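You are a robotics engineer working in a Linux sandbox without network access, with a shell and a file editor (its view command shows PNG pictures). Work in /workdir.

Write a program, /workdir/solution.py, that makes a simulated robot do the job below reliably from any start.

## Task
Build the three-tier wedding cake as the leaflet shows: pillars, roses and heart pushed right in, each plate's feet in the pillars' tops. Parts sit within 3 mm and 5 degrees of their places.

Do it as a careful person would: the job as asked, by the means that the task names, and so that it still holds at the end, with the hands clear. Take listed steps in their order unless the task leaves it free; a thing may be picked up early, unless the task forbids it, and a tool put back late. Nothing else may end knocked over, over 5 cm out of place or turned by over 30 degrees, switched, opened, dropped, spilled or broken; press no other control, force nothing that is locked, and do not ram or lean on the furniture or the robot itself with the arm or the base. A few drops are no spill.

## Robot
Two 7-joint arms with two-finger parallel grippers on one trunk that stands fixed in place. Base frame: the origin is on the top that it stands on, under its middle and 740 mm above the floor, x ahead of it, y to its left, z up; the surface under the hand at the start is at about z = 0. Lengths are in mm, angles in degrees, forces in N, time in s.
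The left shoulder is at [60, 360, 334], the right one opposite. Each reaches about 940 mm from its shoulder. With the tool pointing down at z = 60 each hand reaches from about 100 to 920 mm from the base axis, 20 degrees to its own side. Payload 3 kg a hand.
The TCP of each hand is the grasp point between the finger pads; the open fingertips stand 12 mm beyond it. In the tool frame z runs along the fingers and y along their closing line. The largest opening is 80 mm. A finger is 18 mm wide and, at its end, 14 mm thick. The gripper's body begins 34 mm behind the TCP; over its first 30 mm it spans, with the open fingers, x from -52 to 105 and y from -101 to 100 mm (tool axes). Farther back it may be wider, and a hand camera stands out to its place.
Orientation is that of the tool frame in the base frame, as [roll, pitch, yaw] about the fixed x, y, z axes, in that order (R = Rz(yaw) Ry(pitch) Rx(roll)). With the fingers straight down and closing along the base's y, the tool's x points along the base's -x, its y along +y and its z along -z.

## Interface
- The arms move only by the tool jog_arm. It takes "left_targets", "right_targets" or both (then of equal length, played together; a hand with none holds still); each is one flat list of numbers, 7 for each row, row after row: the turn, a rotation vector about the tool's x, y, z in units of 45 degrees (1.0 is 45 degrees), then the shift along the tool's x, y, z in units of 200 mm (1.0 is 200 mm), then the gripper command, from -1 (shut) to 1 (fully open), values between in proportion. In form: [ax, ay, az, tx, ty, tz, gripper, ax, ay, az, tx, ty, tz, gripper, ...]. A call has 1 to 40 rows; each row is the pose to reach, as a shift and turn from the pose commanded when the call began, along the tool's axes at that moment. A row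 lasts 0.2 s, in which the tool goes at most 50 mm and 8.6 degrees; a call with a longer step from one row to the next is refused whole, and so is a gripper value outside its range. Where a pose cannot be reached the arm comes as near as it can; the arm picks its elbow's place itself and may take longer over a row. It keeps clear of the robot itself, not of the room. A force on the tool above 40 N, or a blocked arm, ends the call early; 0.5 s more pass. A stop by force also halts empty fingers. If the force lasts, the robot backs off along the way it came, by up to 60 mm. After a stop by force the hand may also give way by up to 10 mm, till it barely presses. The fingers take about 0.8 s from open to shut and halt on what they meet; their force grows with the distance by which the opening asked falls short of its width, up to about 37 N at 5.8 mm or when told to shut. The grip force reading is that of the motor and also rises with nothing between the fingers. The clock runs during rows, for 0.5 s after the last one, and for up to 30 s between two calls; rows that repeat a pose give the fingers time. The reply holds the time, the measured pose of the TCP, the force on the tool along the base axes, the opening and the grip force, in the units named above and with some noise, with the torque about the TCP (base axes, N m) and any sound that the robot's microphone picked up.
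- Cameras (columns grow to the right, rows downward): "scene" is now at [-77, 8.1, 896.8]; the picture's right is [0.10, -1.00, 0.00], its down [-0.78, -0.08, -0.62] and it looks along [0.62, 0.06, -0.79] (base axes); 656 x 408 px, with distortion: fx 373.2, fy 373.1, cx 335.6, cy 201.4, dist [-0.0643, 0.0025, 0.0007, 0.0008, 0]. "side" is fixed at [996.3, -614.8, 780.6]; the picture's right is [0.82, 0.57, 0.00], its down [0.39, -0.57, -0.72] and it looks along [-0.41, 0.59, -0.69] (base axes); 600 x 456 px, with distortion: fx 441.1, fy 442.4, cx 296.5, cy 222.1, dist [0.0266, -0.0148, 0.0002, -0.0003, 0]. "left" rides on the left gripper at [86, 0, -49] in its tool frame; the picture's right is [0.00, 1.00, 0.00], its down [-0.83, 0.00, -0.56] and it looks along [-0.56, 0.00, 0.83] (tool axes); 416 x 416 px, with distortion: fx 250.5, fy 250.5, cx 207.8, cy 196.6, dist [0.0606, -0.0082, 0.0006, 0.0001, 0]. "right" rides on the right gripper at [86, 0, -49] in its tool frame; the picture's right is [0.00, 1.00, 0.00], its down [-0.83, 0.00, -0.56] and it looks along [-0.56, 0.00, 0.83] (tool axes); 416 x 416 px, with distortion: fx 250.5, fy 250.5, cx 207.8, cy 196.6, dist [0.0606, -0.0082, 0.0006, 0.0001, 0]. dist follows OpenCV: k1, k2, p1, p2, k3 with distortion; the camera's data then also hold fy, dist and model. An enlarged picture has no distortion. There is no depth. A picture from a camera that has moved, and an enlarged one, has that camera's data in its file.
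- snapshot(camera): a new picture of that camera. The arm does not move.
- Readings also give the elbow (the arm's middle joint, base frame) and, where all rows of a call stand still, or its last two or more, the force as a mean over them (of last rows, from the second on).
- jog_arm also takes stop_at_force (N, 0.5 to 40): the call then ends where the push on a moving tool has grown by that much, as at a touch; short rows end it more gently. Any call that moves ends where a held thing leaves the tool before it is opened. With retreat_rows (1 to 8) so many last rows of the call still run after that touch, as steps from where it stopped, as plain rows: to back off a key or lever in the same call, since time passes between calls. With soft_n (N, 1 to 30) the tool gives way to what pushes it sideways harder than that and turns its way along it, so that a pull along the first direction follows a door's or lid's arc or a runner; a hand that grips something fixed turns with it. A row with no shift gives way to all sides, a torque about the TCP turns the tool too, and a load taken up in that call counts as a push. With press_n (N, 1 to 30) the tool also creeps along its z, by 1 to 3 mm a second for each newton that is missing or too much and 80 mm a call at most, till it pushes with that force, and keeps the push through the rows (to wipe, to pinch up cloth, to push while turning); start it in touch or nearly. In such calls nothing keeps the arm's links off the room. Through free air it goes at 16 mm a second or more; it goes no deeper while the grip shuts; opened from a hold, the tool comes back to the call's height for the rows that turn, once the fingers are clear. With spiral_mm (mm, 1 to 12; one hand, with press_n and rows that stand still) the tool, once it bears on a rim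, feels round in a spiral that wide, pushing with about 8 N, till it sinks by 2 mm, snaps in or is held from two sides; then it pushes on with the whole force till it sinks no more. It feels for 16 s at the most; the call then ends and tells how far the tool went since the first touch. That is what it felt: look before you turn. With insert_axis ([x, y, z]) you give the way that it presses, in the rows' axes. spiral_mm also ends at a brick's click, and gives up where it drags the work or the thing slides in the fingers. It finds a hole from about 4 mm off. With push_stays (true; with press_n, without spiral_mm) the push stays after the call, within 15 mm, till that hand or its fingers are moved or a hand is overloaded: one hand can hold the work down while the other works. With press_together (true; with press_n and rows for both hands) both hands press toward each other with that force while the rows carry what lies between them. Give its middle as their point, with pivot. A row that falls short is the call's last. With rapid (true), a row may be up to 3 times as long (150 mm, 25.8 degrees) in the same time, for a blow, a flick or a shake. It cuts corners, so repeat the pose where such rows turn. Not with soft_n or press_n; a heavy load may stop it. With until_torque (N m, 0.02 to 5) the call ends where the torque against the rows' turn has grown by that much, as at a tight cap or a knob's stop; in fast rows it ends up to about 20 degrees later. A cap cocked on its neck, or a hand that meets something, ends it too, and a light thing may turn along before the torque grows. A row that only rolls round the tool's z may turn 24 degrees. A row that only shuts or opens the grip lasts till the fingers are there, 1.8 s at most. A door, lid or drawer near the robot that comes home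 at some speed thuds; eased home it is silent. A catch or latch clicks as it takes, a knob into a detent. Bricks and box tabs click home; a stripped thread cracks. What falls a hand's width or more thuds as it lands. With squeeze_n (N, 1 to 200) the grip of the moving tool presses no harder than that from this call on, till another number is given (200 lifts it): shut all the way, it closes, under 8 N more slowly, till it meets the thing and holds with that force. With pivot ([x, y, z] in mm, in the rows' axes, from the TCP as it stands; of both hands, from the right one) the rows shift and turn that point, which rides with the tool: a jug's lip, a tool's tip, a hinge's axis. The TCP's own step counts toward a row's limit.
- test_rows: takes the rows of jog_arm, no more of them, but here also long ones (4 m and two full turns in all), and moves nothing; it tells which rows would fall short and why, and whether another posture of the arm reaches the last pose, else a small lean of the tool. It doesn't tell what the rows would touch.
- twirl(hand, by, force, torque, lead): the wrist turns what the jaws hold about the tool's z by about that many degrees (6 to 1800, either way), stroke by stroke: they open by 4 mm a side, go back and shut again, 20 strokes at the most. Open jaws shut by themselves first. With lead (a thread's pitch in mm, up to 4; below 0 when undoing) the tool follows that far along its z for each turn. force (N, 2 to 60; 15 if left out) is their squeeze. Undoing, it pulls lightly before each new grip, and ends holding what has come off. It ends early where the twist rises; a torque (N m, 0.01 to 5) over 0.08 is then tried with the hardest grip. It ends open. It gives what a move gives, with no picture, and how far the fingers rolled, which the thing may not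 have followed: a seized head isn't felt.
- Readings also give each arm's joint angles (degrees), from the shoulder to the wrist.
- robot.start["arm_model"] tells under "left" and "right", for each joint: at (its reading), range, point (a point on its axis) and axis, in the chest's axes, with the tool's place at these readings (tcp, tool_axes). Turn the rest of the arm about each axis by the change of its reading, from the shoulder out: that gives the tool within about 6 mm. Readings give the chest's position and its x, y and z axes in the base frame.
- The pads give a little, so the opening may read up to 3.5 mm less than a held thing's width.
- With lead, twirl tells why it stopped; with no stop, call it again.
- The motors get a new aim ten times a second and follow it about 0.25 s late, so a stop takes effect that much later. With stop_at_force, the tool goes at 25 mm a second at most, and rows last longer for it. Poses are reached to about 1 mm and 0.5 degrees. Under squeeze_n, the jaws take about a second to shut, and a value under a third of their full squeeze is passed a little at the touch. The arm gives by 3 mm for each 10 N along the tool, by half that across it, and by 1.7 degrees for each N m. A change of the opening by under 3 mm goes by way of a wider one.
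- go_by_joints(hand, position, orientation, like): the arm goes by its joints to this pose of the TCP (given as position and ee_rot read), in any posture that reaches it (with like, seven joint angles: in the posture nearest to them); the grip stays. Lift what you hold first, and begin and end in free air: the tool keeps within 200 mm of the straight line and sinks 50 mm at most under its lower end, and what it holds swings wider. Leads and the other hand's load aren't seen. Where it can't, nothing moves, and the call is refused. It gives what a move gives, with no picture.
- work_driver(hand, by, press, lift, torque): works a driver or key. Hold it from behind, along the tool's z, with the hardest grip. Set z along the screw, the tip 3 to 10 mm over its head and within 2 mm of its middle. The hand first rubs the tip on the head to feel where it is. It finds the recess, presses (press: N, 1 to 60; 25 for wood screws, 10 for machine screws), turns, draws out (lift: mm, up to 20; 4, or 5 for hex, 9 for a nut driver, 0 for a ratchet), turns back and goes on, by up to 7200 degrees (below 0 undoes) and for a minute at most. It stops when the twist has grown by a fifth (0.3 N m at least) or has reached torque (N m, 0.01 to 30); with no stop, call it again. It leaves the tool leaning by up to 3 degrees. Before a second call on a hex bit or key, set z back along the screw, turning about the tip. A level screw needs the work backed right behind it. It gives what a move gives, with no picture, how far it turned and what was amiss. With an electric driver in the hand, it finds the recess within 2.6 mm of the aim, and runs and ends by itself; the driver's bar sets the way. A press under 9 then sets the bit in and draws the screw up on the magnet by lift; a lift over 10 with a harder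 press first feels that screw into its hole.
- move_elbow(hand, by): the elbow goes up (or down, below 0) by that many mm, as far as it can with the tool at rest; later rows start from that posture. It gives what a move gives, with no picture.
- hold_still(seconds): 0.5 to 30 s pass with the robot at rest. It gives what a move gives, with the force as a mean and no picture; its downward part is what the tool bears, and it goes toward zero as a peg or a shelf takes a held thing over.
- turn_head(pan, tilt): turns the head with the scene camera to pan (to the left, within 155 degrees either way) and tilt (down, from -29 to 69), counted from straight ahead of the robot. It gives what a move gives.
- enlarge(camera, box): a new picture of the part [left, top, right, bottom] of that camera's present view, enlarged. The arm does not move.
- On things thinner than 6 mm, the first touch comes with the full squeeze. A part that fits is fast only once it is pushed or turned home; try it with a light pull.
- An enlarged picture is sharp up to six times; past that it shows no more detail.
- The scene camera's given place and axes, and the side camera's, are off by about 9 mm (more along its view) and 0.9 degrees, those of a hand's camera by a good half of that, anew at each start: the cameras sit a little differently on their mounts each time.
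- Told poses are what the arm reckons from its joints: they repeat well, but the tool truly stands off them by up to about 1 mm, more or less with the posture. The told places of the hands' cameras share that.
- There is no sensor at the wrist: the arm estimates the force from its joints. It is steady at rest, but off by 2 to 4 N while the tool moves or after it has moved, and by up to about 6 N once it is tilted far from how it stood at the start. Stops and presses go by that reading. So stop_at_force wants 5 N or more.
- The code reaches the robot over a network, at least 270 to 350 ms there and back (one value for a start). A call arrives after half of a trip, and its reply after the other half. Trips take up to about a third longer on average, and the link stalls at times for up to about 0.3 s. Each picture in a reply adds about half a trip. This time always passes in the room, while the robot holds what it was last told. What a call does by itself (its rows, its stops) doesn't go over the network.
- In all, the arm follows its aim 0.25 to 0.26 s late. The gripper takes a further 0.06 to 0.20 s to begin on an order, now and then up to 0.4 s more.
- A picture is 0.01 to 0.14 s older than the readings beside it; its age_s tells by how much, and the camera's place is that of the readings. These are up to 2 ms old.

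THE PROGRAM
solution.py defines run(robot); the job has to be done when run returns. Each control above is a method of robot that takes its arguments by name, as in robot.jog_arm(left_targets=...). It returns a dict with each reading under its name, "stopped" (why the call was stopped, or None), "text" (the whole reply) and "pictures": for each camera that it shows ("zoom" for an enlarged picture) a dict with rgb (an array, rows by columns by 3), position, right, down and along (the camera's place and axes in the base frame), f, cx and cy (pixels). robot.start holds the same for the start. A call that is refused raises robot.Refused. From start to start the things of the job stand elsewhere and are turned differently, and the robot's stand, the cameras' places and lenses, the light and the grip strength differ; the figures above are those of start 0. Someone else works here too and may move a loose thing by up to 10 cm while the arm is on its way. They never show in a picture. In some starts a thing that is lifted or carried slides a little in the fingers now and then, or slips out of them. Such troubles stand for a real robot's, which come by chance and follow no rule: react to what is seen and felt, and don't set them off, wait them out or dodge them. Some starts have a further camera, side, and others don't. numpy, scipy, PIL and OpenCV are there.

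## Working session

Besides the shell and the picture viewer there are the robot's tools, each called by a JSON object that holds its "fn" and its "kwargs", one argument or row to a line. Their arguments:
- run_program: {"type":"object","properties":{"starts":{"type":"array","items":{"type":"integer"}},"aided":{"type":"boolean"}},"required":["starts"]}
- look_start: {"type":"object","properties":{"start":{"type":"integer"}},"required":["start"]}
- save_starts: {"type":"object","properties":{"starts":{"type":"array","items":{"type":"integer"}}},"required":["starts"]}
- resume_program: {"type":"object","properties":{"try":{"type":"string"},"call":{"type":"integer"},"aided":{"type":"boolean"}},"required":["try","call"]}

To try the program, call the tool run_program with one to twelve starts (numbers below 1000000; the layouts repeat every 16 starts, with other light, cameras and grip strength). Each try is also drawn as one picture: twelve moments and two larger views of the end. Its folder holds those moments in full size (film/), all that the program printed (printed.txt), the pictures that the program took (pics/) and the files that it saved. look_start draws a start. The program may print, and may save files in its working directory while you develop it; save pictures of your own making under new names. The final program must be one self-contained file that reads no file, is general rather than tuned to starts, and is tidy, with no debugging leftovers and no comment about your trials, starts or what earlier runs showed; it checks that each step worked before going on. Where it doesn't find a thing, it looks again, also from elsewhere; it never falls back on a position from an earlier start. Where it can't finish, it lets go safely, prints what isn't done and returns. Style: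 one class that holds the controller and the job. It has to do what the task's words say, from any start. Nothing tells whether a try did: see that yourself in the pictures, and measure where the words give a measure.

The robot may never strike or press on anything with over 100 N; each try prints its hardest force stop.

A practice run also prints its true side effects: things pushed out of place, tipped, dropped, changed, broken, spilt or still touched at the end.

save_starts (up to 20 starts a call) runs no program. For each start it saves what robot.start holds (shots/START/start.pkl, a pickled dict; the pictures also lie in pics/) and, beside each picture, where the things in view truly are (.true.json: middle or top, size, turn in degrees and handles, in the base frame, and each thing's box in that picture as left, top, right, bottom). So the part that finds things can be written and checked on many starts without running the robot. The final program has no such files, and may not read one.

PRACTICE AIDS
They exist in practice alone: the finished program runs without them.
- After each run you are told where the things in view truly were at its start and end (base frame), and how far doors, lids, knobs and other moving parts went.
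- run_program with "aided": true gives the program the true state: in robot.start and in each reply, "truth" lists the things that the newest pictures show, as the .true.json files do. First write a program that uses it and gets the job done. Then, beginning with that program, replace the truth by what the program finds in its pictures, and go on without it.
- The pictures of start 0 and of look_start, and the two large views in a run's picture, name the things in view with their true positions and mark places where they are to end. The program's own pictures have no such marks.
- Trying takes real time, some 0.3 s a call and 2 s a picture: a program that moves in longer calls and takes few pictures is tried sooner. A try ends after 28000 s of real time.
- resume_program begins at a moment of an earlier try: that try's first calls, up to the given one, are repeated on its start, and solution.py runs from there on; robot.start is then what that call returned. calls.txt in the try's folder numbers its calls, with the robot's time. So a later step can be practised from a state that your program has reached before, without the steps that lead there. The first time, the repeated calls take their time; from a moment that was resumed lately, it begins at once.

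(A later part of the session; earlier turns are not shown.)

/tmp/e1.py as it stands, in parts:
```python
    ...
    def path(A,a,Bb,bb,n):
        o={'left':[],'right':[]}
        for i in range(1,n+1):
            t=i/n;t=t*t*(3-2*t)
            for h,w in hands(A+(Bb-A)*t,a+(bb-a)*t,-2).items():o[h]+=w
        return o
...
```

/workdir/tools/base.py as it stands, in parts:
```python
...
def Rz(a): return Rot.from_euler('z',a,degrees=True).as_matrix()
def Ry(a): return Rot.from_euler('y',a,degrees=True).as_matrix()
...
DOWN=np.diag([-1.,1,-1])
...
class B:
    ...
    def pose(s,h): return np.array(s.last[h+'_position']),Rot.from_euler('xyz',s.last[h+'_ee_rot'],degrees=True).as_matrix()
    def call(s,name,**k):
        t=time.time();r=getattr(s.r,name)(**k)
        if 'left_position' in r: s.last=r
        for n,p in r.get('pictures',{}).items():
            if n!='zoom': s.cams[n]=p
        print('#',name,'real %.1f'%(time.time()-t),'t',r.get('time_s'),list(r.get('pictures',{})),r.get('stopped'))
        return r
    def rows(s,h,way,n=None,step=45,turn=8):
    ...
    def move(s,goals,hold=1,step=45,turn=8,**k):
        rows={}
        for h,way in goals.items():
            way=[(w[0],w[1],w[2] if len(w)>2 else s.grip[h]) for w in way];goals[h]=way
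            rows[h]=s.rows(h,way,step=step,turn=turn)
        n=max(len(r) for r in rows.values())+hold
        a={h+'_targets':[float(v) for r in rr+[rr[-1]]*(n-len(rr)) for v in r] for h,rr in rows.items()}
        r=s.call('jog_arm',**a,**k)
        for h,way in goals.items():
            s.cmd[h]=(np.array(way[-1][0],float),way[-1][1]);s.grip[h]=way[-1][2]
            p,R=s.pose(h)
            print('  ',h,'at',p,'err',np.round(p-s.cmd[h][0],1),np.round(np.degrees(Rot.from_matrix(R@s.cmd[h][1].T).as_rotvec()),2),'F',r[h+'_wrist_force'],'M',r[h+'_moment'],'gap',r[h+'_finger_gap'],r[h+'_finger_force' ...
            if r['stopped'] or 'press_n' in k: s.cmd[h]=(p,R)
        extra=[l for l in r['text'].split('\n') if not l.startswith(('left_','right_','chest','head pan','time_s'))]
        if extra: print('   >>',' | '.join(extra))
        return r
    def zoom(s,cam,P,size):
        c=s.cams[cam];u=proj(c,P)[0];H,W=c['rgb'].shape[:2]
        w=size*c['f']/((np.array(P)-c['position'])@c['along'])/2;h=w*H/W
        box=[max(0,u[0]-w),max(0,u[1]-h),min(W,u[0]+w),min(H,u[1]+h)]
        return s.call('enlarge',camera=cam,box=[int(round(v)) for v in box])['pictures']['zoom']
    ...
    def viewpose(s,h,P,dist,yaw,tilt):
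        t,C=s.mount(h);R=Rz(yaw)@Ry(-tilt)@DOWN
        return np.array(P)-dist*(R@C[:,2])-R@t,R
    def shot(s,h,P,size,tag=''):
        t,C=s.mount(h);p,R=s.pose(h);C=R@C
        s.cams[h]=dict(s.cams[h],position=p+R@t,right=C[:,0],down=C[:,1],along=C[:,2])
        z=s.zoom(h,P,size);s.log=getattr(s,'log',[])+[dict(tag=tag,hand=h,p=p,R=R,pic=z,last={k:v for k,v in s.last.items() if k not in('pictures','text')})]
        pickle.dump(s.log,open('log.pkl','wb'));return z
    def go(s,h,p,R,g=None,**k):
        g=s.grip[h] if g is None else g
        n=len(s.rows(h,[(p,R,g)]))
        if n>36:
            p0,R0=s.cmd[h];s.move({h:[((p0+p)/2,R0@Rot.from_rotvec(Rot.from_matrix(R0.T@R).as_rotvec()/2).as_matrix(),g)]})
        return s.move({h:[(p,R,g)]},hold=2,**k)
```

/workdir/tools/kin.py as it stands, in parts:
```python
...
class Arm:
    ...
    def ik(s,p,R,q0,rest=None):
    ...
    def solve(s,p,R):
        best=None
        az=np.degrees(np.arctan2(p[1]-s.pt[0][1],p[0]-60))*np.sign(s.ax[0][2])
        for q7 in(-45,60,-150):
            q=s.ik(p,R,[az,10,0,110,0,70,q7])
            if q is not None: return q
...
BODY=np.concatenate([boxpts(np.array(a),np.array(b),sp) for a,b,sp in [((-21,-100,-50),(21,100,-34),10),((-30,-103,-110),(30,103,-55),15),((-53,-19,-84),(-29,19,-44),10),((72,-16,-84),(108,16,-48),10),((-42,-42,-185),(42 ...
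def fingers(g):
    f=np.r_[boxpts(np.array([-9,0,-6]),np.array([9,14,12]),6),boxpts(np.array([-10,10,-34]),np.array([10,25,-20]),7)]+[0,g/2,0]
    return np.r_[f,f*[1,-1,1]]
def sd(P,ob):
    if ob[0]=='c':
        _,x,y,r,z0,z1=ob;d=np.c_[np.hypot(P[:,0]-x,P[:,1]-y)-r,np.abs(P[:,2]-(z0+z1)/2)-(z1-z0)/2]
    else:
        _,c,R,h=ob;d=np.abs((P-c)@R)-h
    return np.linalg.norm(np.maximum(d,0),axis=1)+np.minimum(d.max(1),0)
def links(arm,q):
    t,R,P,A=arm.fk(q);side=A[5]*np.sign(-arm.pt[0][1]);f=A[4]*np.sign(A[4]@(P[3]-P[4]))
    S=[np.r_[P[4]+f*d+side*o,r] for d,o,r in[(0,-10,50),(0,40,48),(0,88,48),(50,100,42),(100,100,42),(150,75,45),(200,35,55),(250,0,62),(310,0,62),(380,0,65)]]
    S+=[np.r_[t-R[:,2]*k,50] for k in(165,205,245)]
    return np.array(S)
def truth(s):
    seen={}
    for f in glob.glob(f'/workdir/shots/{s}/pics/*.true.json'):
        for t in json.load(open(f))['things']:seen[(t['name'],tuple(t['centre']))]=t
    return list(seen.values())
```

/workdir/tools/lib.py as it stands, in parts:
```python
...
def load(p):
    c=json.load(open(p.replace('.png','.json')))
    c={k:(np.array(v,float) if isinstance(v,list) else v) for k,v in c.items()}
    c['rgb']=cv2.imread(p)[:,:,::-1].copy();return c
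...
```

```bash
cd /workdir; grep -E "^SQ|stop" runs/007*/printed.txt | cut -c1-200 | head -40; grep -E "^   (left|right) at" runs/007*/printed.txt | cut -c1-260 | sed -n '13,28p'
```

```text
SQ [ 1.300e+00  9.000e-01 -5.000e-01  1.000e-01  1.847e+02] 60.0 60.0 0.0 0.1
SQ [  0.8   0.7  -0.9  -0.4 173.4] 60.0 60.0 0.0 0.1
SQ [  1.5   0.8  -1.6  -0.8 168.6] 60.0 60.0 0.0 0.1
SQ [  2.4   0.3  -0.9  -0.4 166.9] 60.0 60.0 0.0 0.1
SQ [  3.3  -0.5   2.   -1.  165.6] 60.0 60.0 0.0 0.1
SQ [  3.1  -1.7   0.6   0.4 162.9] 60.0 60.1 0.1 0.2
SQ [  4.9  -3.   -1.3   0.  161.9] 60.0 60.1 0.3 0.0
SQ [ 1.20e+00 -5.00e-01 -1.50e+00 -1.00e-01  1.62e+02] 60.1 60.1 0.2 0.3
SQ [  2.3  -2.6  -3.4  -1.5 161.5] 60.1 60.0 0.0 0.1
SQ [  2.6  -1.1  -0.7  -0.2 161.5] 60.1 60.1 0.0 0.3
SQ [  1.9  -0.8  -2.   -2.  161.6] 60.1 60.1 0.7 0.5
SQ [  1.3  -0.2   0.   -0.8 160.9] 60.0 60.0 0.0 0.0
SQ [5.000e-01 3.000e-01 0.000e+00 1.000e-01 1.612e+02] 60.0 60.0 0.1 0.0
# jog_arm real 2.0 t 64.9 [] stopped in row 9 (right hand): the force on the tool passed its limit at 40 N (the readings are from after the stop); the commanded pose is now the measured one
   >> left joints allow a turn about the tool's z of: [110.0, -290.0] | right joints allow a turn about the tool's z of: [150.0, -260.0] | stops so far: 1, the hardest at 40 N | stopped in row 9 (righ
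SQ [  1.2  -0.7  -1.1   2.  160. ] 60.0 60.1 0.0 0.4
# jog_arm real 2.0 t 67.5 [] stopped in row 2 (right hand): the force on the tool passed its limit at 40 N (the readings are from after the stop); the commanded pose is now the measured one
   >> left joints allow a turn about the tool's z of: [110.0, -290.0] | right joints allow a turn about the tool's z of: [150.0, -260.0] | stops so far: 2, the hardest at 40 N | stopped in row 2 (righ
SQ [  1.7  -1.6  -1.1   3.4 158.7] 60.0 59.9 0.0 0.1
# jog_arm real 1.2 t 70.0 [] stopped in row 2 (right hand): the force on the tool passed its limit at 40 N (the readings are from after the stop); the commanded pose is now the measured one
   >> left joints allow a turn about the tool's z of: [110.0, -290.0] | right joints allow a turn about the tool's z of: [150.0, -260.0] | stops so far: 3, the hardest at 40 N | stopped in row 2 (righ
SQ [  1.3   1.4   5.    3.  157.4] 60.0 60.0 0.4 0.1
# jog_arm real 2.2 t 72.5 [] stopped in row 2 (right hand): the force on the tool passed its limit at 40 N (the readings are from after the stop); the commanded pose is now the measured one
   >> left joints allow a turn about the tool's z of: [110.0, -290.0] | right joints allow a turn about the tool's z of: [150.0, -260.0] | stops so far: 4, the hardest at 40 N | stopped in row 2 (righ
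SQ [  2.2  -1.5   3.7   2.8 157.4] 60.0 60.0 0.0 0.1
# jog_arm real 1.6 t 75.2 [] stopped in row 2 (right hand): the force on the tool passed its limit at 40 N (the readings are from after the stop); the commanded pose is now the measured one
   >> left joints allow a turn about the tool's z of: [110.0, -290.0] | right joints allow a turn about the tool's z of: [150.0, -260.0] | stops so far: 5, the hardest at 40 N | stopped in row 2 (righ
SQ [ -0.4  -0.8   5.1   4.3 156.5] 60.0 59.9 0.2 0.0
# jog_arm real 3.6 t 79.0 [] stopped in row 8 (right hand): the force on the tool passed its limit at 40 N (the readings are from after the stop); the commanded pose is now the measured one
   >> left joints allow a turn about the tool's z of: [100.0, -290.0] | right joints allow a turn about the tool's z of: [150.0, -260.0] | stops so far: 6, the hardest at 40 N | stopped in row 8 (righ
   >> left joints allow a turn about the tool's z of: [60.0, -270.0] | right joints allow a turn about the tool's z of: [140.0, -250.0] | stops so far: 6, the hardest at 40 N
   >> left joints allow a turn about the tool's z of: [200.0, -130.0] | right joints allow a turn about the tool's z of: [100.0, -220.0] | stops so far: 6, the hardest at 40 N
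   left at [587.2 371.8  37.1] err [ 0.3 -0.1 -0.2] [ 0.   0.  -0.1] F [2.2, -0.1, 2.9] M [0.22, 0.26, -0.34] gap 60.1 0.4 q [-1.3, 34.0, -4.1, 116.2, 24.9, 50.3, -154.6]
   right at [479.9 245.6  38.1] err [-0.7 -0.4 -0.1] [-0.06 -0.07  0.06] F [-1.1, 0.0, -0.8] M [-0.24, -0.15, -0.2] gap 60.1 0.1 q [44.9, 51.5, 8.9, 94.8, -34.1, 11.8, 31.1]
   left at [586.8 371.6  37.4] err [0.5 0.4 0.1] [ 0.14  0.01 -0.14] F [2.3, 2.2, 0.0] M [-0.02, 0.44, -0.28] gap 60.0 0.1 q [-1.3, 33.9, -4.1, 116.3, 24.8, 50.3, -154.6]
   right at [480.9 246.9  38.4] err [-0.3  0.2  0.2] [-0.06 -0.07  0.16] F [-0.8, -0.6, 0.1] M [0.01, -0.09, -0.08] gap 60.0 0.0 q [44.8, 51.7, 9.1, 94.5, -34.1, 12.0, 30.8]
   left at [586.1 370.9  37. ] err [ 0.4  0.5 -0.3] [ 0.08 -0.06 -0.1 ] F [4.3, 4.1, -1.0] M [0.12, 0.28, -0.35] gap 60.1 0.3 q [-1.3, 33.8, -4.0, 116.4, 24.9, 50.1, -154.6]
   right at [481.6 247.3  38.4] err [-0.2 -0.2  0.2] [-0.  -0.   0.2] F [-2.6, -4.2, 0.9] M [-0.11, 0.08, 0.02] gap 60.1 0.4 q [44.7, 51.8, 9.2, 94.2, -34.0, 12.2, 30.6]
   left at [586.2 370.8  39.5] err [ 0.5  0.4 -0.8] [ 0.14  0.01 -0.04] F [2.4, 0.4, -1.2] M [0.07, 0.41, -0.45] gap 60.1 0.4 q [-1.3, 33.5, -4.0, 116.6, 24.8, 50.3, -154.4]
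   right at [481.4 247.1  40.9] err [-0.4 -0.4 -0.3] [-0.  -0.   0.2] F [-1.0, -0.6, -0.3] M [-0.33, 0.09, -0.09] gap 60.1 0.3 q [44.7, 51.5, 9.3, 94.5, -33.9, 12.2, 30.7]
   left at [586.2 371.1  46.9] err [ 0.5  0.7 -0.4] [ 0.14  0.01 -0.04] F [2.6, 1.7, -2.3] M [0.0, 0.32, -0.38] gap 60.1 0.8 q [-1.3, 32.6, -4.1, 116.8, 24.5, 51.0, -154.1]
   right at [481.5 247.4  47.7] err [-0.3 -0.1 -0.5] [-0.06 -0.07  0.06] F [-1.8, -1.9, -1.8] M [-0.03, -0.25, -0.31] gap 60.1 0.1 q [44.4, 50.6, 9.7, 94.9, -33.7, 12.8, 30.4]
   left at [586.  370.6  77. ] err [ 0.3  0.2 -0.3] [ 0.14  0.01 -0.04] F [3.7, 1.0, -0.7] M [-0.07, 0.34, -0.41] gap 60.1 0.7 q [-1.2, 28.7, -4.4, 117.7, 23.3, 53.7, -152.6]
   right at [481.5 247.2  78.3] err [-0.3 -0.3  0.1] [-0.06 -0.07  0.16] F [-0.1, -1.9, -0.2] M [-0.11, 0.05, -0.09] gap 60.1 0.0 q [43.1, 46.9, 11.5, 96.8, -32.7, 14.9, 29.2]
   left at [586.3 370.6 177.2] err [ 0.6  0.2 -0.1] [ 0.14  0.01 -0.14] F [3.4, -0.1, -2.7] M [0.17, 0.34, -0.36] gap 60.1 0.1 q [-1.5, 17.6, -4.9, 117.5, 19.7, 64.2, -148.1]
   right at [481.2 247.4 178.2] err [-0.6 -0.1  0. ] [0.  0.  0.1] F [-0.5, -1.4, -1.9] M [-0.02, 0.1, -0.02] gap 60.1 0.2 q [38.7, 36.2, 17.7, 99.8, -27.8, 23.4, 24.3]
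   left at [682.3  93.5 177.3] err [-0.4 -0.2  0. ] [-0.21 -0.02  0.08] F [0.3, 2.8, 0.3] M [-0.2, 0.29, -0.16] gap 60.0 0.2 q [14.3, 41.2, 5.2, 79.9, 16.3, 74.5, -133.8]
   right at [548.8   4.1 178.5] err [-0.  -0.1  0.3] [ 0.19 -0.11  0.24] F [-0.5, 0.2, -0.9] M [-0.09, -0.04, -0.06] gap 60.0 0.1 q [20.1, 17.6, 14.2, 130.2, -23.0, 9.1, 20.4]
```

```bash
cd /workdir; python3 tools/mont.py /tmp/m.png 4 400 runs/007_start6/pics/02[5678]_zoom.png runs/007_start6/pics/04[3456]_zoom.png; cat tools/mont.py
```

```text
import sys,cv2,numpy as np
def mont(files,out,cols=3,w=None,label=True):
    ims=[cv2.imread(f) if isinstance(f,str) else f for f in files]
    if w: ims=[cv2.resize(i,(w,int(i.shape[0]*w/i.shape[1])),interpolation=cv2.INTER_AREA if i.shape[1]>w else cv2.INTER_CUBIC) for i in ims]
    H=max(i.shape[0] for i in ims);W=max(i.shape[1] for i in ims)
    rows=(len(ims)+cols-1)//cols
    o=np.zeros((rows*H,cols*W,3),np.uint8)
    for k,i in enumerate(ims):
        r,c=divmod(k,cols);o[r*H:r*H+i.shape[0],c*W:c*W+i.shape[1]]=i
        if label and isinstance(files[k],str): cv2.putText(o,'/'.join(files[k].split('/')[-3:]).replace('pics/','').replace('.png',''),(c*W+3,r*H+12),0,0.4,(0,255,255),1)
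    cv2.imwrite(out,o)
if __name__=='__main__':
    mont(sys.argv[4:],sys.argv[1],int(sys.argv[2]),int(sys.argv[3]) or None)
```

View /tmp/m.png

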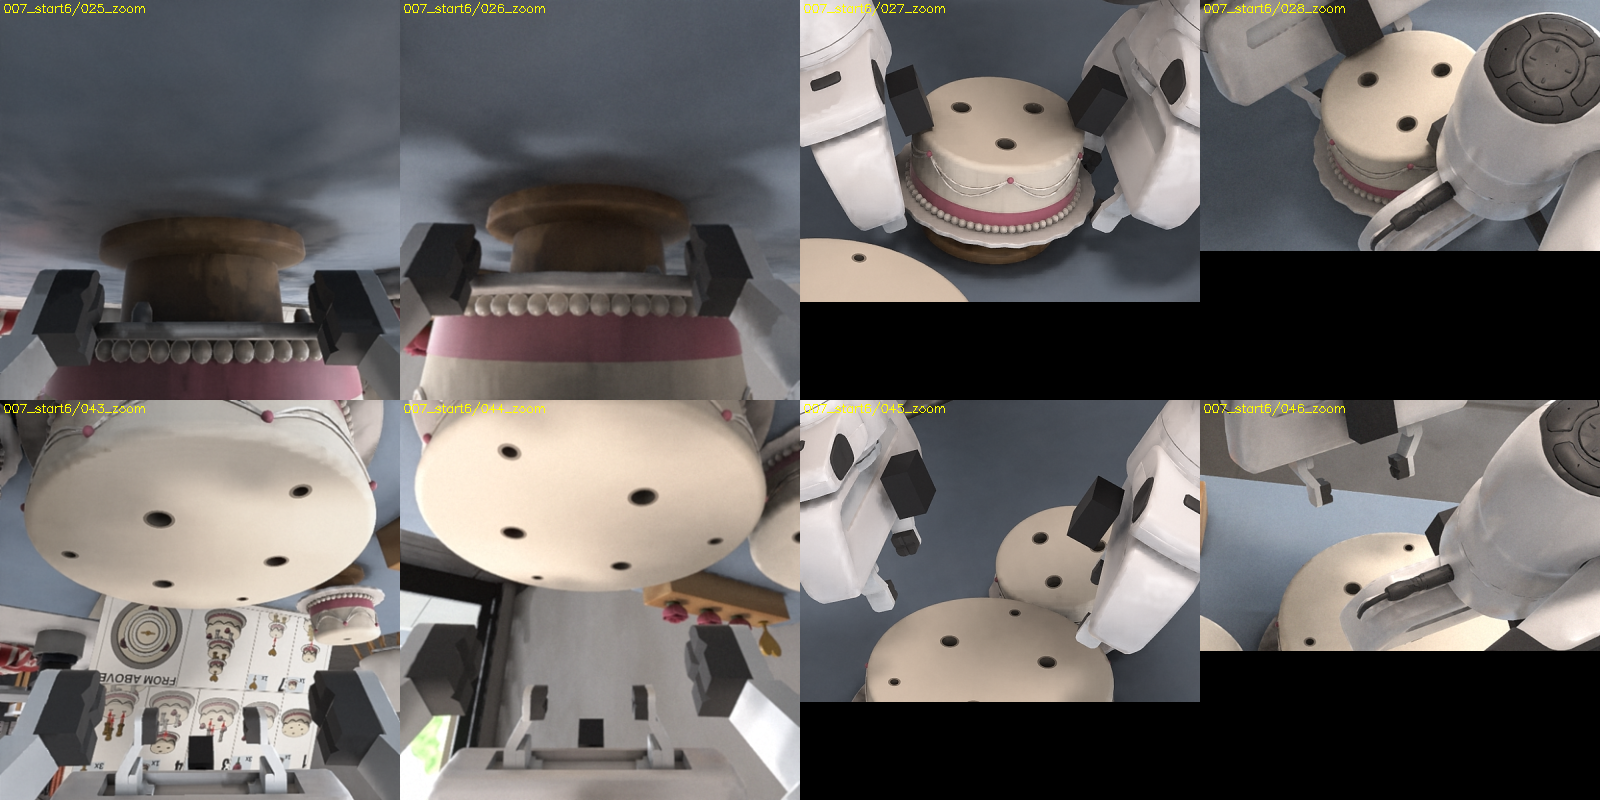

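```bash
cd /workdir
cat > /tmp/loose.py <<'E'
import sys;sys.path.insert(0,'/workdir/tools')
from kin import *
for s in range(16):
    T=truth(s);g=lambda n:[t for t in T if n in t['name']]
    f=lambda t:f"{t['name'].split()[-2][:5]}{[int(v) for v in t['centre']]} y{t['yaw']:.0f} t{t['tilt']}"
    L=[t for t in g('pillar') if 'block' not in t['name'] and not(t['tilt']<3 and t['foot_top_z'][0] in(8,16,17,7.5,9,15) )]
    print(s,len(g('pillar')),[f(t) for t in g('block')+g('bottom')+g('top cake')],'|',[f(t)+str(t['foot_top_z']) for t in L])
E
python3 /tmp/loose.py
cat > /tmp/two3.py <<'E'
import sys;sys.path.insert(0,'/workdir/tools')
from kin import *
LEAF={5:(345,-190,95),11:(335,-250,100)}
for s in range(16):
    st=pickle.load(open(f'shots/{s}/start.pkl','rb'));arms={h:Arm(st,h) for h in('left','right')}
    T=truth(s);g=lambda n:[t for t in T if n in t['name']]
    B=np.array(g('bottom')[0]['centre'] if g('bottom') else [615,50,44.]);M=g('middle')[0];H=g('heart')[0]
    L=(*g('leaflet')[0]['centre'][:2],g('leaflet')[0]['yaw']) if g('leaflet') else LEAF[s]
    obs={'board':('c',*B[:2],122,0,12),'cake':('c',*B[:2],102,0,88)}
    for k in range(3):
        a=np.radians(120*k);obs[f'rose{k}']=('c',B[0]+79*np.cos(a),B[1]+79*np.sin(a),16,88,115);obs[f'pil{k}']=('c',B[0]-48*np.cos(a),B[1]-48*np.sin(a),13,88,148)
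    R=Rz(H['yaw']);obs['block']=('b',np.array([*H['centre'][:2],22])-R[:,0]*96,R,np.array([125,30,22]));obs['heart']=('b',np.array([*H['centre'][:2],70]),R,np.array([24,4,27]))
    R=Rz(L[2]-90)@Ry(-26.5);obs['leaf']=('b',np.array([L[0],L[1],133])+Rz(L[2]-90)@[30,0,0],R,np.array([4,210,149]))
    if g('top cake'):obs['top']=('c',*g('top cake')[0]['centre'][:2],53,0,85)
    obs['table']=('b',np.array([500,0,-50]),np.eye(3),np.array([900,900,50]))
    def hand(C,az,phi,side,gap=60,zc=0,out=0):
        R=Rz(az+180)@Ry(-phi)@DOWN
        if side<0:R=R@Rz(180)
        c=np.array(C)+Rz(az)@[np.sqrt(79**2-(gap/2)**2)+out,0,0]
        return c-R@[-9*side,0,zc],R
    def one(h,az,phi,side):
        worst=(40,'')
        for C,a in(([*M['centre'][:2],36],az),([B[0],B[1],148],az+90-M['yaw'])):
            p,R=hand(C,a,phi,side,out=10);P=np.r_[BODY,fingers(60)]@R.T+p
            worst=min(worst,min((sd(P,o).min()+(8 if n=='table' or 'rose' in n else 0),str(C[2])+n) for n,o in obs.items()))
        if worst[0]<0:return worst
        best=(-99,'ik')
        for sw in(0,-60,60):
            w=worst;q=None;rest=np.array([0,10,sw,110,0,70,0.])
            for C,a in(([*M['centre'][:2],36],az),([B[0],B[1],148],az+90-M['yaw']),([B[0],B[1],185],az+90-M['yaw'])):
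                p,R=hand(C,a,phi,side,out=10)
                if q is None:q=arms[h].solve(p,R)
                if q is not None:q=arms[h].ik(p,R,q,rest)
                if q is None:w=(-99,'ik'+str(C[2]));break
                S=links(arms[h],q);w=min(w,min(((sd(S[:,:3],o)-S[:,3]).min()-5,f'arm{n}{sw}') for n,o in obs.items()))
            best=max(best,w)
            if best==worst:break
        return best
    print(s,M['centre'],M['yaw'])
    for phi in(30,38,46):
        res=[]
        for psi in range(-20,160,10):
            r={h:max((round(w[0]),side,w[1]) for side in(1,-1) for w in[one(h,az,phi,side)]) for h,az in(('left',psi),('right',psi+180))}
            res.append((min(r['left'][0],r['right'][0]),psi,r['left'],r['right']))
        print('    ',phi,[r[1] for r in res if r[0]>6],max(res))
E
time python3 /tmp/two3.py
```

```text
0 7 ['pilla[752, -207, 22] y82 t0', 'cake[615, 100, 44] y90 t0', 'cake[517, -131, 57] y102 t0'] | ['white[733, -332, 13] y-105 t91[-6.0, 31.0]', 'gold[807, -311, 37] y-36 t0[0.0, 73.0]']
1 6 ['flowe[777, 365, 22] y96 t0', 'cake[615, 50, 44] y90 t0', 'cake[547, -233, 57] y123 t0'] | []
2 7 ['pilla[715, -203, 22] y69 t0', 'cake[615, 50, 44] y90 t0', 'cake[524, -166, 57] y97 t0'] | ['white[750, -355, 13] y62 t91[-1.0, 27.0]']
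3 7 ['pilla[711, -223, 22] y107 t0', 'cake[615, 50, 44] y90 t0', 'cake[545, -232, 57] y62 t0'] | ['gold[692, -113, 37] y119 t0[0.0, 73.0]']
4 6 ['cake[615, 100, 44] y90 t0', 'cake[579, -197, 57] y90 t0'] | ['white[738, -289, 13] y91 t91[-1.0, 27.0]', 'gold[787, -323, 37] y114 t0[0.0, 73.0]']
5 6 ['flowe[719, 361, 22] y99 t0', 'cake[615, 50, 44] y90 t0', 'cake[588, -172, 57] y82 t0'] | []
6 6 ['cake[615, 50, 44] y90 t0', 'cake[534, -223, 57] y86 t0'] | []
7 6 ['flowe[748, 355, 22] y109 t0', 'cake[615, 50, 44] y90 t0', 'cake[562, -177, 57] y74 t0'] | ['gold[735, -102, 37] y-166 t0[0.0, 73.0]']
8 7 ['pilla[715, -158, 22] y76 t0', 'cake[615, 100, 44] y90 t0', 'cake[513, -114, 57] y81 t0'] | ['gold[736, -294, 37] y123 t0[0.0, 73.0]', 'gold[734, 23, 13] y161 t91[-4.0, 29.0]']
9 7 ['pilla[694, -185, 22] y93 t0', 'cake[615, 150, 44] y90 t0', 'cake[542, -102, 57] y93 t0'] | []
10 7 ['pilla[754, -230, 22] y95 t0', 'cake[581, -233, 57] y95 t0'] | ['white[667, -140, 13] y-73 t91[-1.0, 27.0]', 'gold[731, -117, 37] y156 t0[0.0, 73.0]']
11 7 ['pilla[692, -261, 22] y90 t0', 'cake[615, 50, 44] y90 t0', 'cake[560, -247, 57] y82 t0'] | []
12 6 ['flowe[757, 287, 22] y103 t0', 'cake[615, 0, 44] y90 t0', 'cake[577, -229, 57] y105 t0'] | ['gold[720, -384, 37] y-70 t0[0.0, 73.0]']
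13 6 ['flowe[732, 305, 22] y90 t0', 'cake[615, 0, 44] y90 t0', 'cake[575, -278, 57] y100 t0'] | []
14 7 ['pilla[733, -209, 22] y110 t0', 'cake[559, -233, 57] y93 t0'] | ['white[741, -316, 56] y123 t3[7.0, 104.0]', 'gold[747, -372, 13] y-25 t93[-6.0, 32.0]', 'white[580, -130, 13] y-138 t92[-6.0, 31.0]', 'gold[677, -78, 18] y-164 t67[-11.0, 46.0]']
15 6 ['flowe[798, 313, 22] y93 t0', 'cake[615, 50, 44] y90 t0', 'cake[545, -184, 57] y76 t0'] | ['gold[750, -407, 13] y-6 t91[-4.0, 29.0]']
0 [502.0, 390.0, 62.0] 110.0
     30 [20, 30, 60, 70, 80, 90, 100, 110, 120] (23, 90, (24, 1, '148pil2'), (23, -1, '148rose2'))
     38 [80, 90, 120] (12, 90, (23, -1, '148pil2'), (12, -1, 'armcake-60'))
     46 [] (-1, 120, (20, -1, '148rose1'), (-1, -1, '36rose1'))
1 [520.0, 293.0, 62.0] 89.0
     30 [10, 20, 30, 40, 50] (23, 50, (24, 1, '148pil2'), (23, 1, '148rose2'))
     38 [20, 30, 50] (22, 50, (23, -1, '148pil2'), (22, -1, '148rose2'))
     46 [30, 40, 50] (20, 50, (22, -1, '148pil2'), (20, -1, '148rose2'))
2 [496.0, 309.0, 62.0] 96.0
     30 [100, 130] (9, 130, (25, 1, '36table'), (9, -1, '36cake'))
     38 [50] (10, 50, (21, -1, '148pil2'), (10, 1, '36table'))
     46 [] (2, 40, (20, -1, '148pil2'), (2, -1, 'armleaf-60'))
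3 [506.0, 318.0, 62.0] 68.0
     30 [-10, 0, 10, 20, 30, 40, 50, 60, 100, 110, 120, 130] (18, 60, (18, 1, '36block'), (22, 1, '148rose2'))
     38 [30, 50, 60] (10, 60, (12, -1, '36block'), (10, 1, '36table'))
     46 [] (1, 40, (1, -1, '36block'), (23, -1, '36table'))
4 [519.0, 349.0, 62.0] 124.0
     30 [40] (18, 40, (18, -1, '36block'), (25, 1, '36table'))
     38 [] (-10, -10, (-10, 1, '36block'), (20, -1, '148rose1'))
     46 [] (-1, 20, (-1, -1, '36block'), (20, -1, '148pil0'))
5 [566.0, 319.0, 62.0] 83.0
     30 [] (0, 120, (24, 1, '148rose1'), (0, -1, '36cake'))
     38 [] (-4, 50, (-4, -1, '36block'), (5, 1, '36cake'))
     46 [] (-8, 50, (-8, -1, '36block'), (6, -1, '36cake'))
6 [533.0, 310.0, 62.0] 106.0
     30 [30, 40, 50] (22, 50, (22, 1, '148pil2'), (23, 1, '148rose2'))
     38 [40, 50] (21, 50, (21, -1, '148pil2'), (21, -1, '148rose2'))
     46 [50] (17, 50, (17, -1, '36block'), (20, -1, '148rose2'))
7 [485.0, 344.0, 62.0] 117.0
     30 [40, 50, 60, 70, 80, 90, 100, 110, 120, 130] (25, 90, (25, 1, '36table'), (25, -1, '36table'))
     38 [60, 70, 80, 90, 100, 120, 130] (20, 130, (20, -1, '148rose1'), (21, -1, '148pil1'))
     46 [60, 130] (20, 60, (20, -1, '148pil2'), (20, -1, '148rose2'))
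8 [496.0, 347.0, 62.0] 116.0
     30 [] (0, 100, (23, 1, '148pil2'), (0, -1, '36cake'))
     38 [] (-2, 30, (-2, 1, '36block'), (10, 1, '36table'))
     46 [50, 60] (15, 60, (20, -1, '148pil2'), (15, -1, 'armleaf0'))
9 [456.0, 402.0, 62.0] 83.0
     30 [40, 90, 100, 110, 120] (19, 40, (23, 1, '148pil2'), (19, 1, 'armleaf-60'))
     38 [] (4, 10, (20, -1, '148rose0'), (4, 1, 'armleaf60'))
     46 [20] (20, 20, (20, -1, '148rose0'), (20, -1, '148pil0'))
10 [537.0, 271.0, 62.0] 93.0
     30 [20, 40] (7, 40, (7, -1, '36block'), (16, 1, '36cake'))
     38 [] (1, 40, (1, -1, '36block'), (16, -1, '36cake'))
     46 [] (0, 40, (0, -1, '36block'), (17, -1, '36cake'))
11 [516.0, 309.0, 62.0] 68.0
     30 [-10, 0, 10, 20, 30, 40, 50, 60] (25, 40, (25, 1, '36table'), (25, 1, '36table'))
     38 [0, 10, 20, 30, 40, 50, 60] (21, 50, (22, -1, '148pil2'), (21, -1, '148rose2'))
     46 [10, 20, 30, 40] (13, 40, (13, -1, '36block'), (23, -1, '36table'))
12 [521.0, 244.0, 62.0] 89.0
     30 [30, 40, 50] (23, 50, (24, -1, '148pil2'), (23, 1, '148rose2'))
     38 [40, 50] (20, 40, (21, -1, '148pil2'), (20, -1, '148rose2'))
     46 [40, 50] (19, 50, (19, -1, '36heart'), (20, -1, '148rose2'))
13 [458.0, 263.0, 62.0] 60.0
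     30 [-10, 0, 10, 20, 30, 40, 50, 60, 70, 80, 90, 100, 110, 120, 130] (25, 30, (25, 1, '36table'), (25, 1, '36table'))
     38 [0, 10, 20, 30, 40, 50, 60, 70, 80, 100] (22, 0, (22, -1, '148rose0'), (22, -1, '148rose2'))
     46 [10, 20] (19, 10, (19, -1, '148pil2'), (20, -1, '148rose2'))
14 [551.0, 288.0, 62.0] 108.0
     30 [] (-1, 0, (-1, -1, '36block'), (2, 1, 'armleaf-60'))
     38 [] (-3, 50, (0, -1, '36block'), (-3, 1, '36cake'))
     46 [] (-6, 50, (-6, -1, '36block'), (-3, -1, '36cake'))
15 [591.0, 292.0, 62.0] 93.0
     30 [20, 30] (17, 30, (20, -1, '36block'), (17, 1, '36cake'))
     38 [30] (8, 30, (11, -1, '36block'), (8, 1, 'armleaf60'))
     46 [] (0, -10, (0, -1, '36block'), (21, -1, '148pil0'))
real	1m10.400s
user	1m10.434s
sys	0m0.077s
```

```bash
cd /workdir; python3 - <<'E'
s=open('tools/base.py').read()
s=s.replace("        print('#',name,'real %.1f'%(time.time()-t),'t',r.get('time_s'),list(r.get('pictures',{})),r.get('stopped'))\n","        if r.get('stopped'): print('#',name,r.get('time_s'),r.get('stopped'))\n")
s=s.replace("            print('  ',h,'at'","            if getattr(s,'verbose',0): print('  ',h,'at'")
s=s.replace("        if extra: print('   >>',' | '.join(extra))","        extra=[l for l in extra if 'joints allow' not in l and 'stops so far' not in l]\n        if extra: print('   >>',' | '.join(extra))")
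open('tools/base.py','w').write(s)
E
cat > /tmp/e1.py <<'E'
np.set_printoptions(suppress=True,linewidth=200)
def run(robot):
    b=B(robot)
    off={'left':np.array([0.9,-1.3,0.2]),'right':np.array([0.6,-0.8,1.1])}
    def hands(C,psi,out,phi=24,gap=60,zc=4):
        o={}
        for h,az in(('left',psi),('right',psi+180)):
            R=Rz(az+180)@Ry(-phi)@DOWN
            c=np.array(C)+off[h]+Rz(az)@[np.sqrt(79**2-(gap/2)**2)+out,0,0]
            o[h]=[(c-R@[-9,0,zc],R,gap)]
        return o
    def sq(tag,psi=45,sec=0.5):
        u=Rz(psi)[:,0];r=b.call('hold_still',seconds=sec)
        L,R=np.array(r['left_mean force']),np.array(r['right_mean force']);mid=(b.pose('left')[0]+b.pose('right')[0])/2
        z=b.call('enlarge',camera='side',box=[250,40,450,192]);t=[t for t in z['truth'] if 'middle' in t['name']]
        print(tag,np.round([L@u,R@u,L[2],R[2],(b.pose('left')[0]-b.pose('right')[0])@u],1),np.round(mid,1),r['left_finger_gap'],r['right_finger_gap'],[(t['centre'],t['size'],t['yaw'],t['tilt']) for t in t])
    M=np.array([533,310,38.])
    b.move({'left':hands(M+[0,0,200],45,15)['left']});b.move({'right':hands(M+[0,0,300],45,15)['right']})
    b.move(hands(M+[0,0,100],45,12),step=25);b.move(hands(M,45,10),step=20);sq('free')
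    for out in(0,-2,-3,-4):
        b.move(hands(M,45,out));sq('out%d'%out)
    b.move(hands(M+[0,0,15],45,-4),step=4);sq('lift');sq('wait',sec=5)
    def path(A,a,Bb,bb,n,out=-4,p0=24,p1=24):
        o={'left':[],'right':[]}
        for i in range(1,n+1):
            t=i/n;t=t*t*(3-2*t)
            for h,w in hands(A+(Bb-A)*t,a+(bb-a)*t,out,p0+(p1-p0)*t).items():o[h]+=w
        return o
    A=M+[0,0,15]
    b.move(path(A,45,A+[-15,15,0],45,6));sq('side')
    b.move(path(A+[-15,15,0],45,A,45,3));sq('back')
    b.move(path(A,45,A,35,8));sq('turn',35)
    b.move(path(A,35,A,45,8));sq('turnback')
    b.move(path(A,45,A,45,8,p1=35));sq('roll')
    b.move(path(A,45,A+[0,0,140],45,14,p0=35,p1=35));sq('up')
    N=np.array([615,50,193.])
    b.move(path(A+[0,0,140],45,N,29,24,p0=35,p1=35));b.zoom('side',N,300);sq('over',29)
    b.move(path(N,29,A+[0,0,140],45,14,p0=35,p1=35));sq('home')
    b.move(path(A+[0,0,140],45,A,45,14,p0=35,p1=30),stop_at_force=12);sq('low')
    b.move(path(A,45,M-[0,0,3],45,6,p0=30,p1=30),stop_at_force=12);sq('down')
    b.move(hands(M-[0,0,3],45,10,30),step=4);b.move(hands(M+[0,0,200],45,12),step=25)
    b.move({'right':[([560,-200,350],DOWN)],'left':[([560,450,350],DOWN)]})
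    b.zoom('side',M,300);b.zoom('scene',M,300)
E
cat tools/base.py /tmp/e1.py > solution.py
```

```text
(no output)
```

{"fn": "run_program", "kwargs": {
  "starts": [6],
  "aided": true
}}

```text
start 6: the program ran to its end; ended at 103 s after 59 calls; force stops 0; side effects: none; picture: runs/008_start6/film.png
truly, at the start (base frame, mm): middle cake tier middle [533.0, 310.0, 62.0], turned 106.0 degrees; top cake tier middle [534.0, -223.0, 57.0], turned 86.0 degrees; heart topper middle [749.0, 473.0, 60.0], turned 94.0 degrees; tall white pillar middle [694.0, -311.0, 56.0], turned 105.0 degrees; short gold pillar middle [752.0, -296.0, 53.0], turned 105.0 degrees; sugar rose middle [763.0, 281.0, 47.0], turned 94.0 degrees; tall white pillar middle [678.0, -250.0, 56.0], turned 105.0 degrees; short gold pillar middle [736.0, -235.0, 53.0], turned 105.0 degrees; sugar rose middle [758.0, 345.0, 47.0], turned 94.0 degrees; tall white pillar middle [662.0, -189.0, 56.0], turned 105.0 degrees; short gold pillar middle [720.0, -174.0, 53.0], turned 105.0 degrees; sugar rose middle [753.0, 409.0, 47.0], turned 94.0 degrees; bottom cake tier middle [615.0, 50.0, 44.0], turned 90.0 degrees; wide wooden riser middle [533.0, 310.0, 18.0], turned 106.0 degrees; narrow wooden riser middle [534.0, -223.0, 18.0], turned 86.0 degrees; wedding cake leaflet middle [295.0, -197.0, 133.0], turned 99.0 degrees
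truly, at the end (base frame, mm): middle cake tier middle [524.0, 308.0, 62.0], turned 109.0 degrees; top cake tier middle [534.0, -223.0, 57.0], turned 86.0 degrees; heart topper middle [749.0, 473.0, 60.0], turned 94.0 degrees; tall white pillar middle [694.0, -311.0, 56.0], turned 105.0 degrees; short gold pillar middle [752.0, -296.0, 53.0], turned 105.0 degrees; sugar rose middle [763.0, 281.0, 47.0], turned 94.0 degrees; tall white pillar middle [678.0, -250.0, 56.0], turned 105.0 degrees; short gold pillar middle [736.0, -235.0, 53.0], turned 105.0 degrees; sugar rose middle [758.0, 345.0, 47.0], turned 94.0 degrees; tall white pillar middle [662.0, -189.0, 56.0], turned 105.0 degrees; short gold pillar middle [720.0, -174.0, 53.0], turned 105.0 degrees; sugar rose middle [753.0, 409.0, 47.0], turned 94.0 degrees; narrow wooden riser middle [534.0, -223.0, 18.0], turned 86.0 degrees; pillar block middle [707.0, -242.0, 22.0], turned 105.0 degrees; wide wooden riser middle [534.0, 309.0, 18.0], turned 107.0 degrees; wedding cake leaflet middle [295.0, -197.0, 133.0], turned 99.0 degrees
free [  1.7   0.6   0.6  -0.4 184.9] [533.7 309.2  38.8] 60.0 60.0 [([533.0, 310.0, 62.0], [158.0, 158.0, 66.0], 106.0, 0)]
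out0 [  3.8  -0.8  -1.7  -0.5 166.3] [534.  309.   38.8] 60.1 60.0 [([533.0, 309.0, 62.0], [158.0, 158.0, 66.0], 107.0, 0)]
out-2 [  3.9  -2.1   0.8  -1.2 162.8] [534.1 309.2  39. ] 60.1 60.0 [([533.0, 309.0, 62.0], [158.0, 158.0, 66.0], 107.0, 1)]
out-3 [  4.5  -2.8   1.4  -0.8 161.5] [534.1 309.1  39. ] 60.2 60.1 [([533.0, 309.0, 62.0], [158.0, 158.0, 66.0], 107.0, 1)]
out-4 [  5.6  -2.8  -0.6   0.1 158.7] [533.7 308.8  38.6] 60.1 60.1 [([533.0, 309.0, 62.0], [158.0, 158.0, 66.0], 107.0, 0)]
lift [  3.1  -1.5  -3.   -1.1 158.4] [534.  309.2  53.3] 60.1 60.1 [([534.0, 309.0, 77.0], [158.0, 158.0, 66.0], 107.0, 0)]
wait [  1.3  -1.4  -2.6  -0.7 158.7] [534.  309.2  53.4] 60.1 60.1 [([534.0, 309.0, 76.0], [158.0, 158.0, 66.0], 107.0, 0)]
side [  2.2  -1.3  -0.6   0.  158.3] [519.2 323.8  53. ] 60.1 60.1 [([519.0, 324.0, 76.0], [158.0, 158.0, 66.0], 107.0, 0)]
back [  1.8  -0.3  -1.8  -0.8 159.2] [533.8 308.9  53.2] 60.1 60.1 [([533.0, 309.0, 76.0], [158.0, 158.0, 66.0], 107.0, 0)]
turn [  3.2  -0.9  -0.2  -0.9 158.5] [534.  308.8  53.5] 60.1 60.1 [([534.0, 309.0, 75.0], [158.0, 158.0, 66.0], 97.0, 0)]
turnback [  3.   -2.2  -0.6  -0.6 158.5] [534.  309.2  53.2] 60.1 60.1 [([534.0, 309.0, 73.0], [158.0, 158.0, 66.0], 107.0, 0)]
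roll [  5.7  -2.9  -1.7  -0.6 157.3] [533.8 308.4  51.7] 60.1 60.2 [([534.0, 309.0, 73.0], [158.0, 158.0, 66.0], 107.0, 1)]
up [  0.8  -0.2  -1.8   0.4 157. ] [533.8 309.  191.8] 60.0 60.0 [([529.0, 309.0, 62.0], [158.0, 158.0, 66.0], 107.0, 0)]
over [  0.6   0.   -0.2   0.4 158.4] [615.8  48.8 192. ] 60.0 60.0 [([529.0, 309.0, 62.0], [158.0, 158.0, 66.0], 107.0, 0)]
home [  0.3   0.7  -1.2   0.7 157.3] [533.7 308.9 192. ] 60.0 60.0 [([529.0, 309.0, 62.0], [158.0, 158.0, 66.0], 107.0, 0)]
low [ -0.2  -0.4  -0.6   1.  157.6] [533.8 309.   52.8] 60.0 60.0 [([529.0, 309.0, 62.0], [158.0, 158.0, 66.0], 107.0, 0)]
# jog_arm 90.1 stopped in row 4 (right hand): the force on the tool changed by as much as was asked; the commanded pose now lies on the row's line, as far along as the tool got
   >> stopped in row 4 (right hand): the force on the tool changed by as much as was asked; the commanded pose now lies on the row's line, as far along as the tool got
down [  2.4  -0.7   0.6   2.2 157.6] [533.8 309.3  50.8] 60.1 60.0 [([529.0, 309.0, 61.0], [158.0, 158.0, 66.0], 107.0, 1)]
```

```bash
cd /workdir; ls runs/008_start6/pics | grep png | tr '\n' ' '; f=(runs/008_start6/pics/*zoom.png); python3 tools/mont.py /tmp/m.png 3 520 ${f[0]} ${f[4]} ${f[6]} ${f[10]} ${f[11]} ${f[12]}
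```

```text
000_left.png 000_right.png 000_scene.png 000_side.png 008_zoom.png 011_zoom.png 015_zoom.png 018_zoom.png 022_zoom.png 026_zoom.png 029_zoom.png 032_zoom.png 036_zoom.png 040_zoom.png 043_zoom.png 047_zoom.png 051_zoom.png 054_zoom.png 056_zoom.png 060_zoom.png 064_zoom.png 067_zoom.png 073_zoom.png 074_zoom.png 
```

View /tmp/m.png

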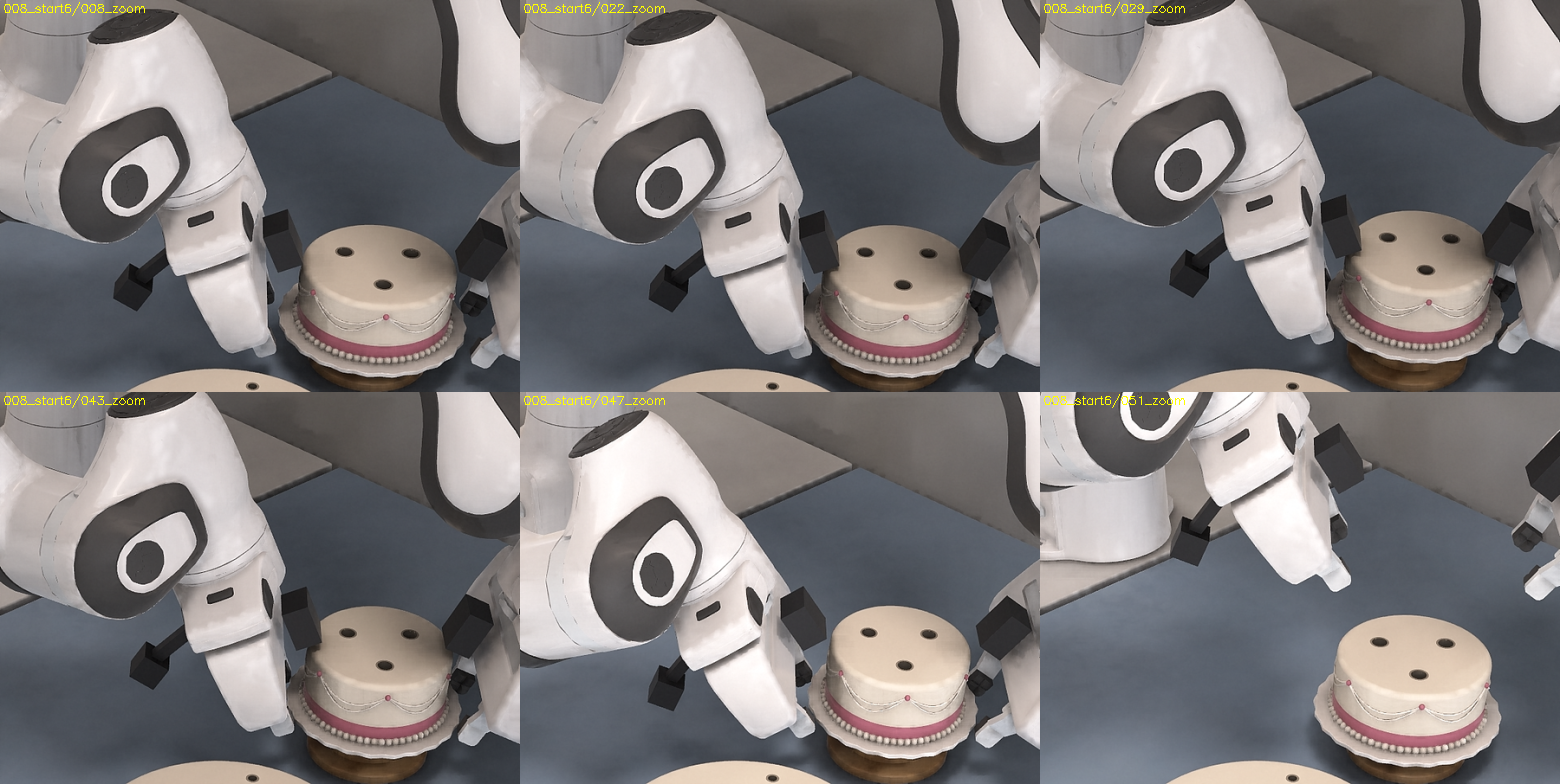

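```bash
cd /workdir
cat > /tmp/e1.py <<'E'
np.set_printoptions(suppress=True,linewidth=200)
def run(robot):
    b=B(robot)
    off={'left':np.array([0.9,-1.3,0.2]),'right':np.array([0.6,-0.8,1.1])}
    def hands(C,psi,out,phi=24,gap=60,zc=5):
        o={}
        for h,az in(('left',psi),('right',psi+180)):
            R=Rz(az+180)@Ry(-phi)@DOWN
            c=np.array(C)+off[h]+Rz(az)@[np.sqrt(79**2-(gap/2)**2)+out,0,0]
            o[h]=[(c-R@[-9,0,zc],R,gap)]
        return o
    def sq(tag,psi=45,sec=0.5):
        u=Rz(psi)[:,0];r=b.call('hold_still',seconds=sec)
        L,R=np.array(r['left_mean force']),np.array(r['right_mean force']);mid=(b.pose('left')[0]+b.pose('right')[0])/2
        z=b.zoom('side',mid+[0,0,20],300);t=[t for t in z['truth'] if 'middle' in t['name']]
        print(tag,np.round([L@u,R@u,L[2],R[2],(b.pose('left')[0]-b.pose('right')[0])@u],1),np.round(mid,1),[(np.round(t['centre']-mid-[0,0,24]),t['yaw'],t['tilt']) for t in t])
        return t
    M=np.array([533,310,38.])
    b.move({'left':hands(M+[0,0,200],45,15)['left']});b.move({'right':hands(M+[0,0,300],45,15)['right']})
    b.move(hands(M+[0,0,100],45,12),step=25);b.move(hands(M,45,10),step=20);sq('free')
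    for out in(-4,-8):
        b.move(hands(M,45,out),step=2);sq('out%d'%out)
    b.move(hands(M+[0,0,15],45,-8),step=4);sq('lift');sq('wait',sec=5)
    def path(A,a,Bb,bb,n,out=-8,p0=24,p1=24):
        o={'left':[],'right':[]}
        for i in range(1,n+1):
            t=i/n;t=t*t*(3-2*t)
            for h,w in hands(A+(Bb-A)*t,a+(bb-a)*t,out,p0+(p1-p0)*t).items():o[h]+=w
        return o
    A=M+[0,0,15]
    b.move(path(A,45,A+[-15,15,0],45,6));b.move(path(A+[-15,15,0],45,A,45,3));sq('back')
    b.move(path(A,45,A,35,8));b.move(path(A,35,A,45,8));sq('turnback')
    b.move(path(A,45,A+[0,0,140],45,14));sq('up')
    N=np.array([615,50,193.])
    b.move(path(A+[0,0,140],45,N,29,24));sq('over',29)
    b.shot('left',N+[0,0,10],190);b.shot('right',N+[0,0,10],190);b.zoom('scene',N,300)
    b.move(path(N,29,A+[0,0,140],45,24));sq('home')
    b.move(path(A+[0,0,140],45,A,45,14),stop_at_force=15);sq('low')
    b.move(path(A,45,M-[0,0,3],45,6),stop_at_force=15);sq('down')
    b.move(hands(M-[0,0,3],45,10),step=3);sq('open');b.move(hands(M+[0,0,200],45,12),step=25)
    b.move({'right':[([560,-200,350],DOWN)]});P=np.array([533,310,95]);b.go('left',*b.viewpose('left',P,300,180,34));b.shot('left',P,200)
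E
cat tools/base.py /tmp/e1.py > solution.py
```

```text
(no output)
```

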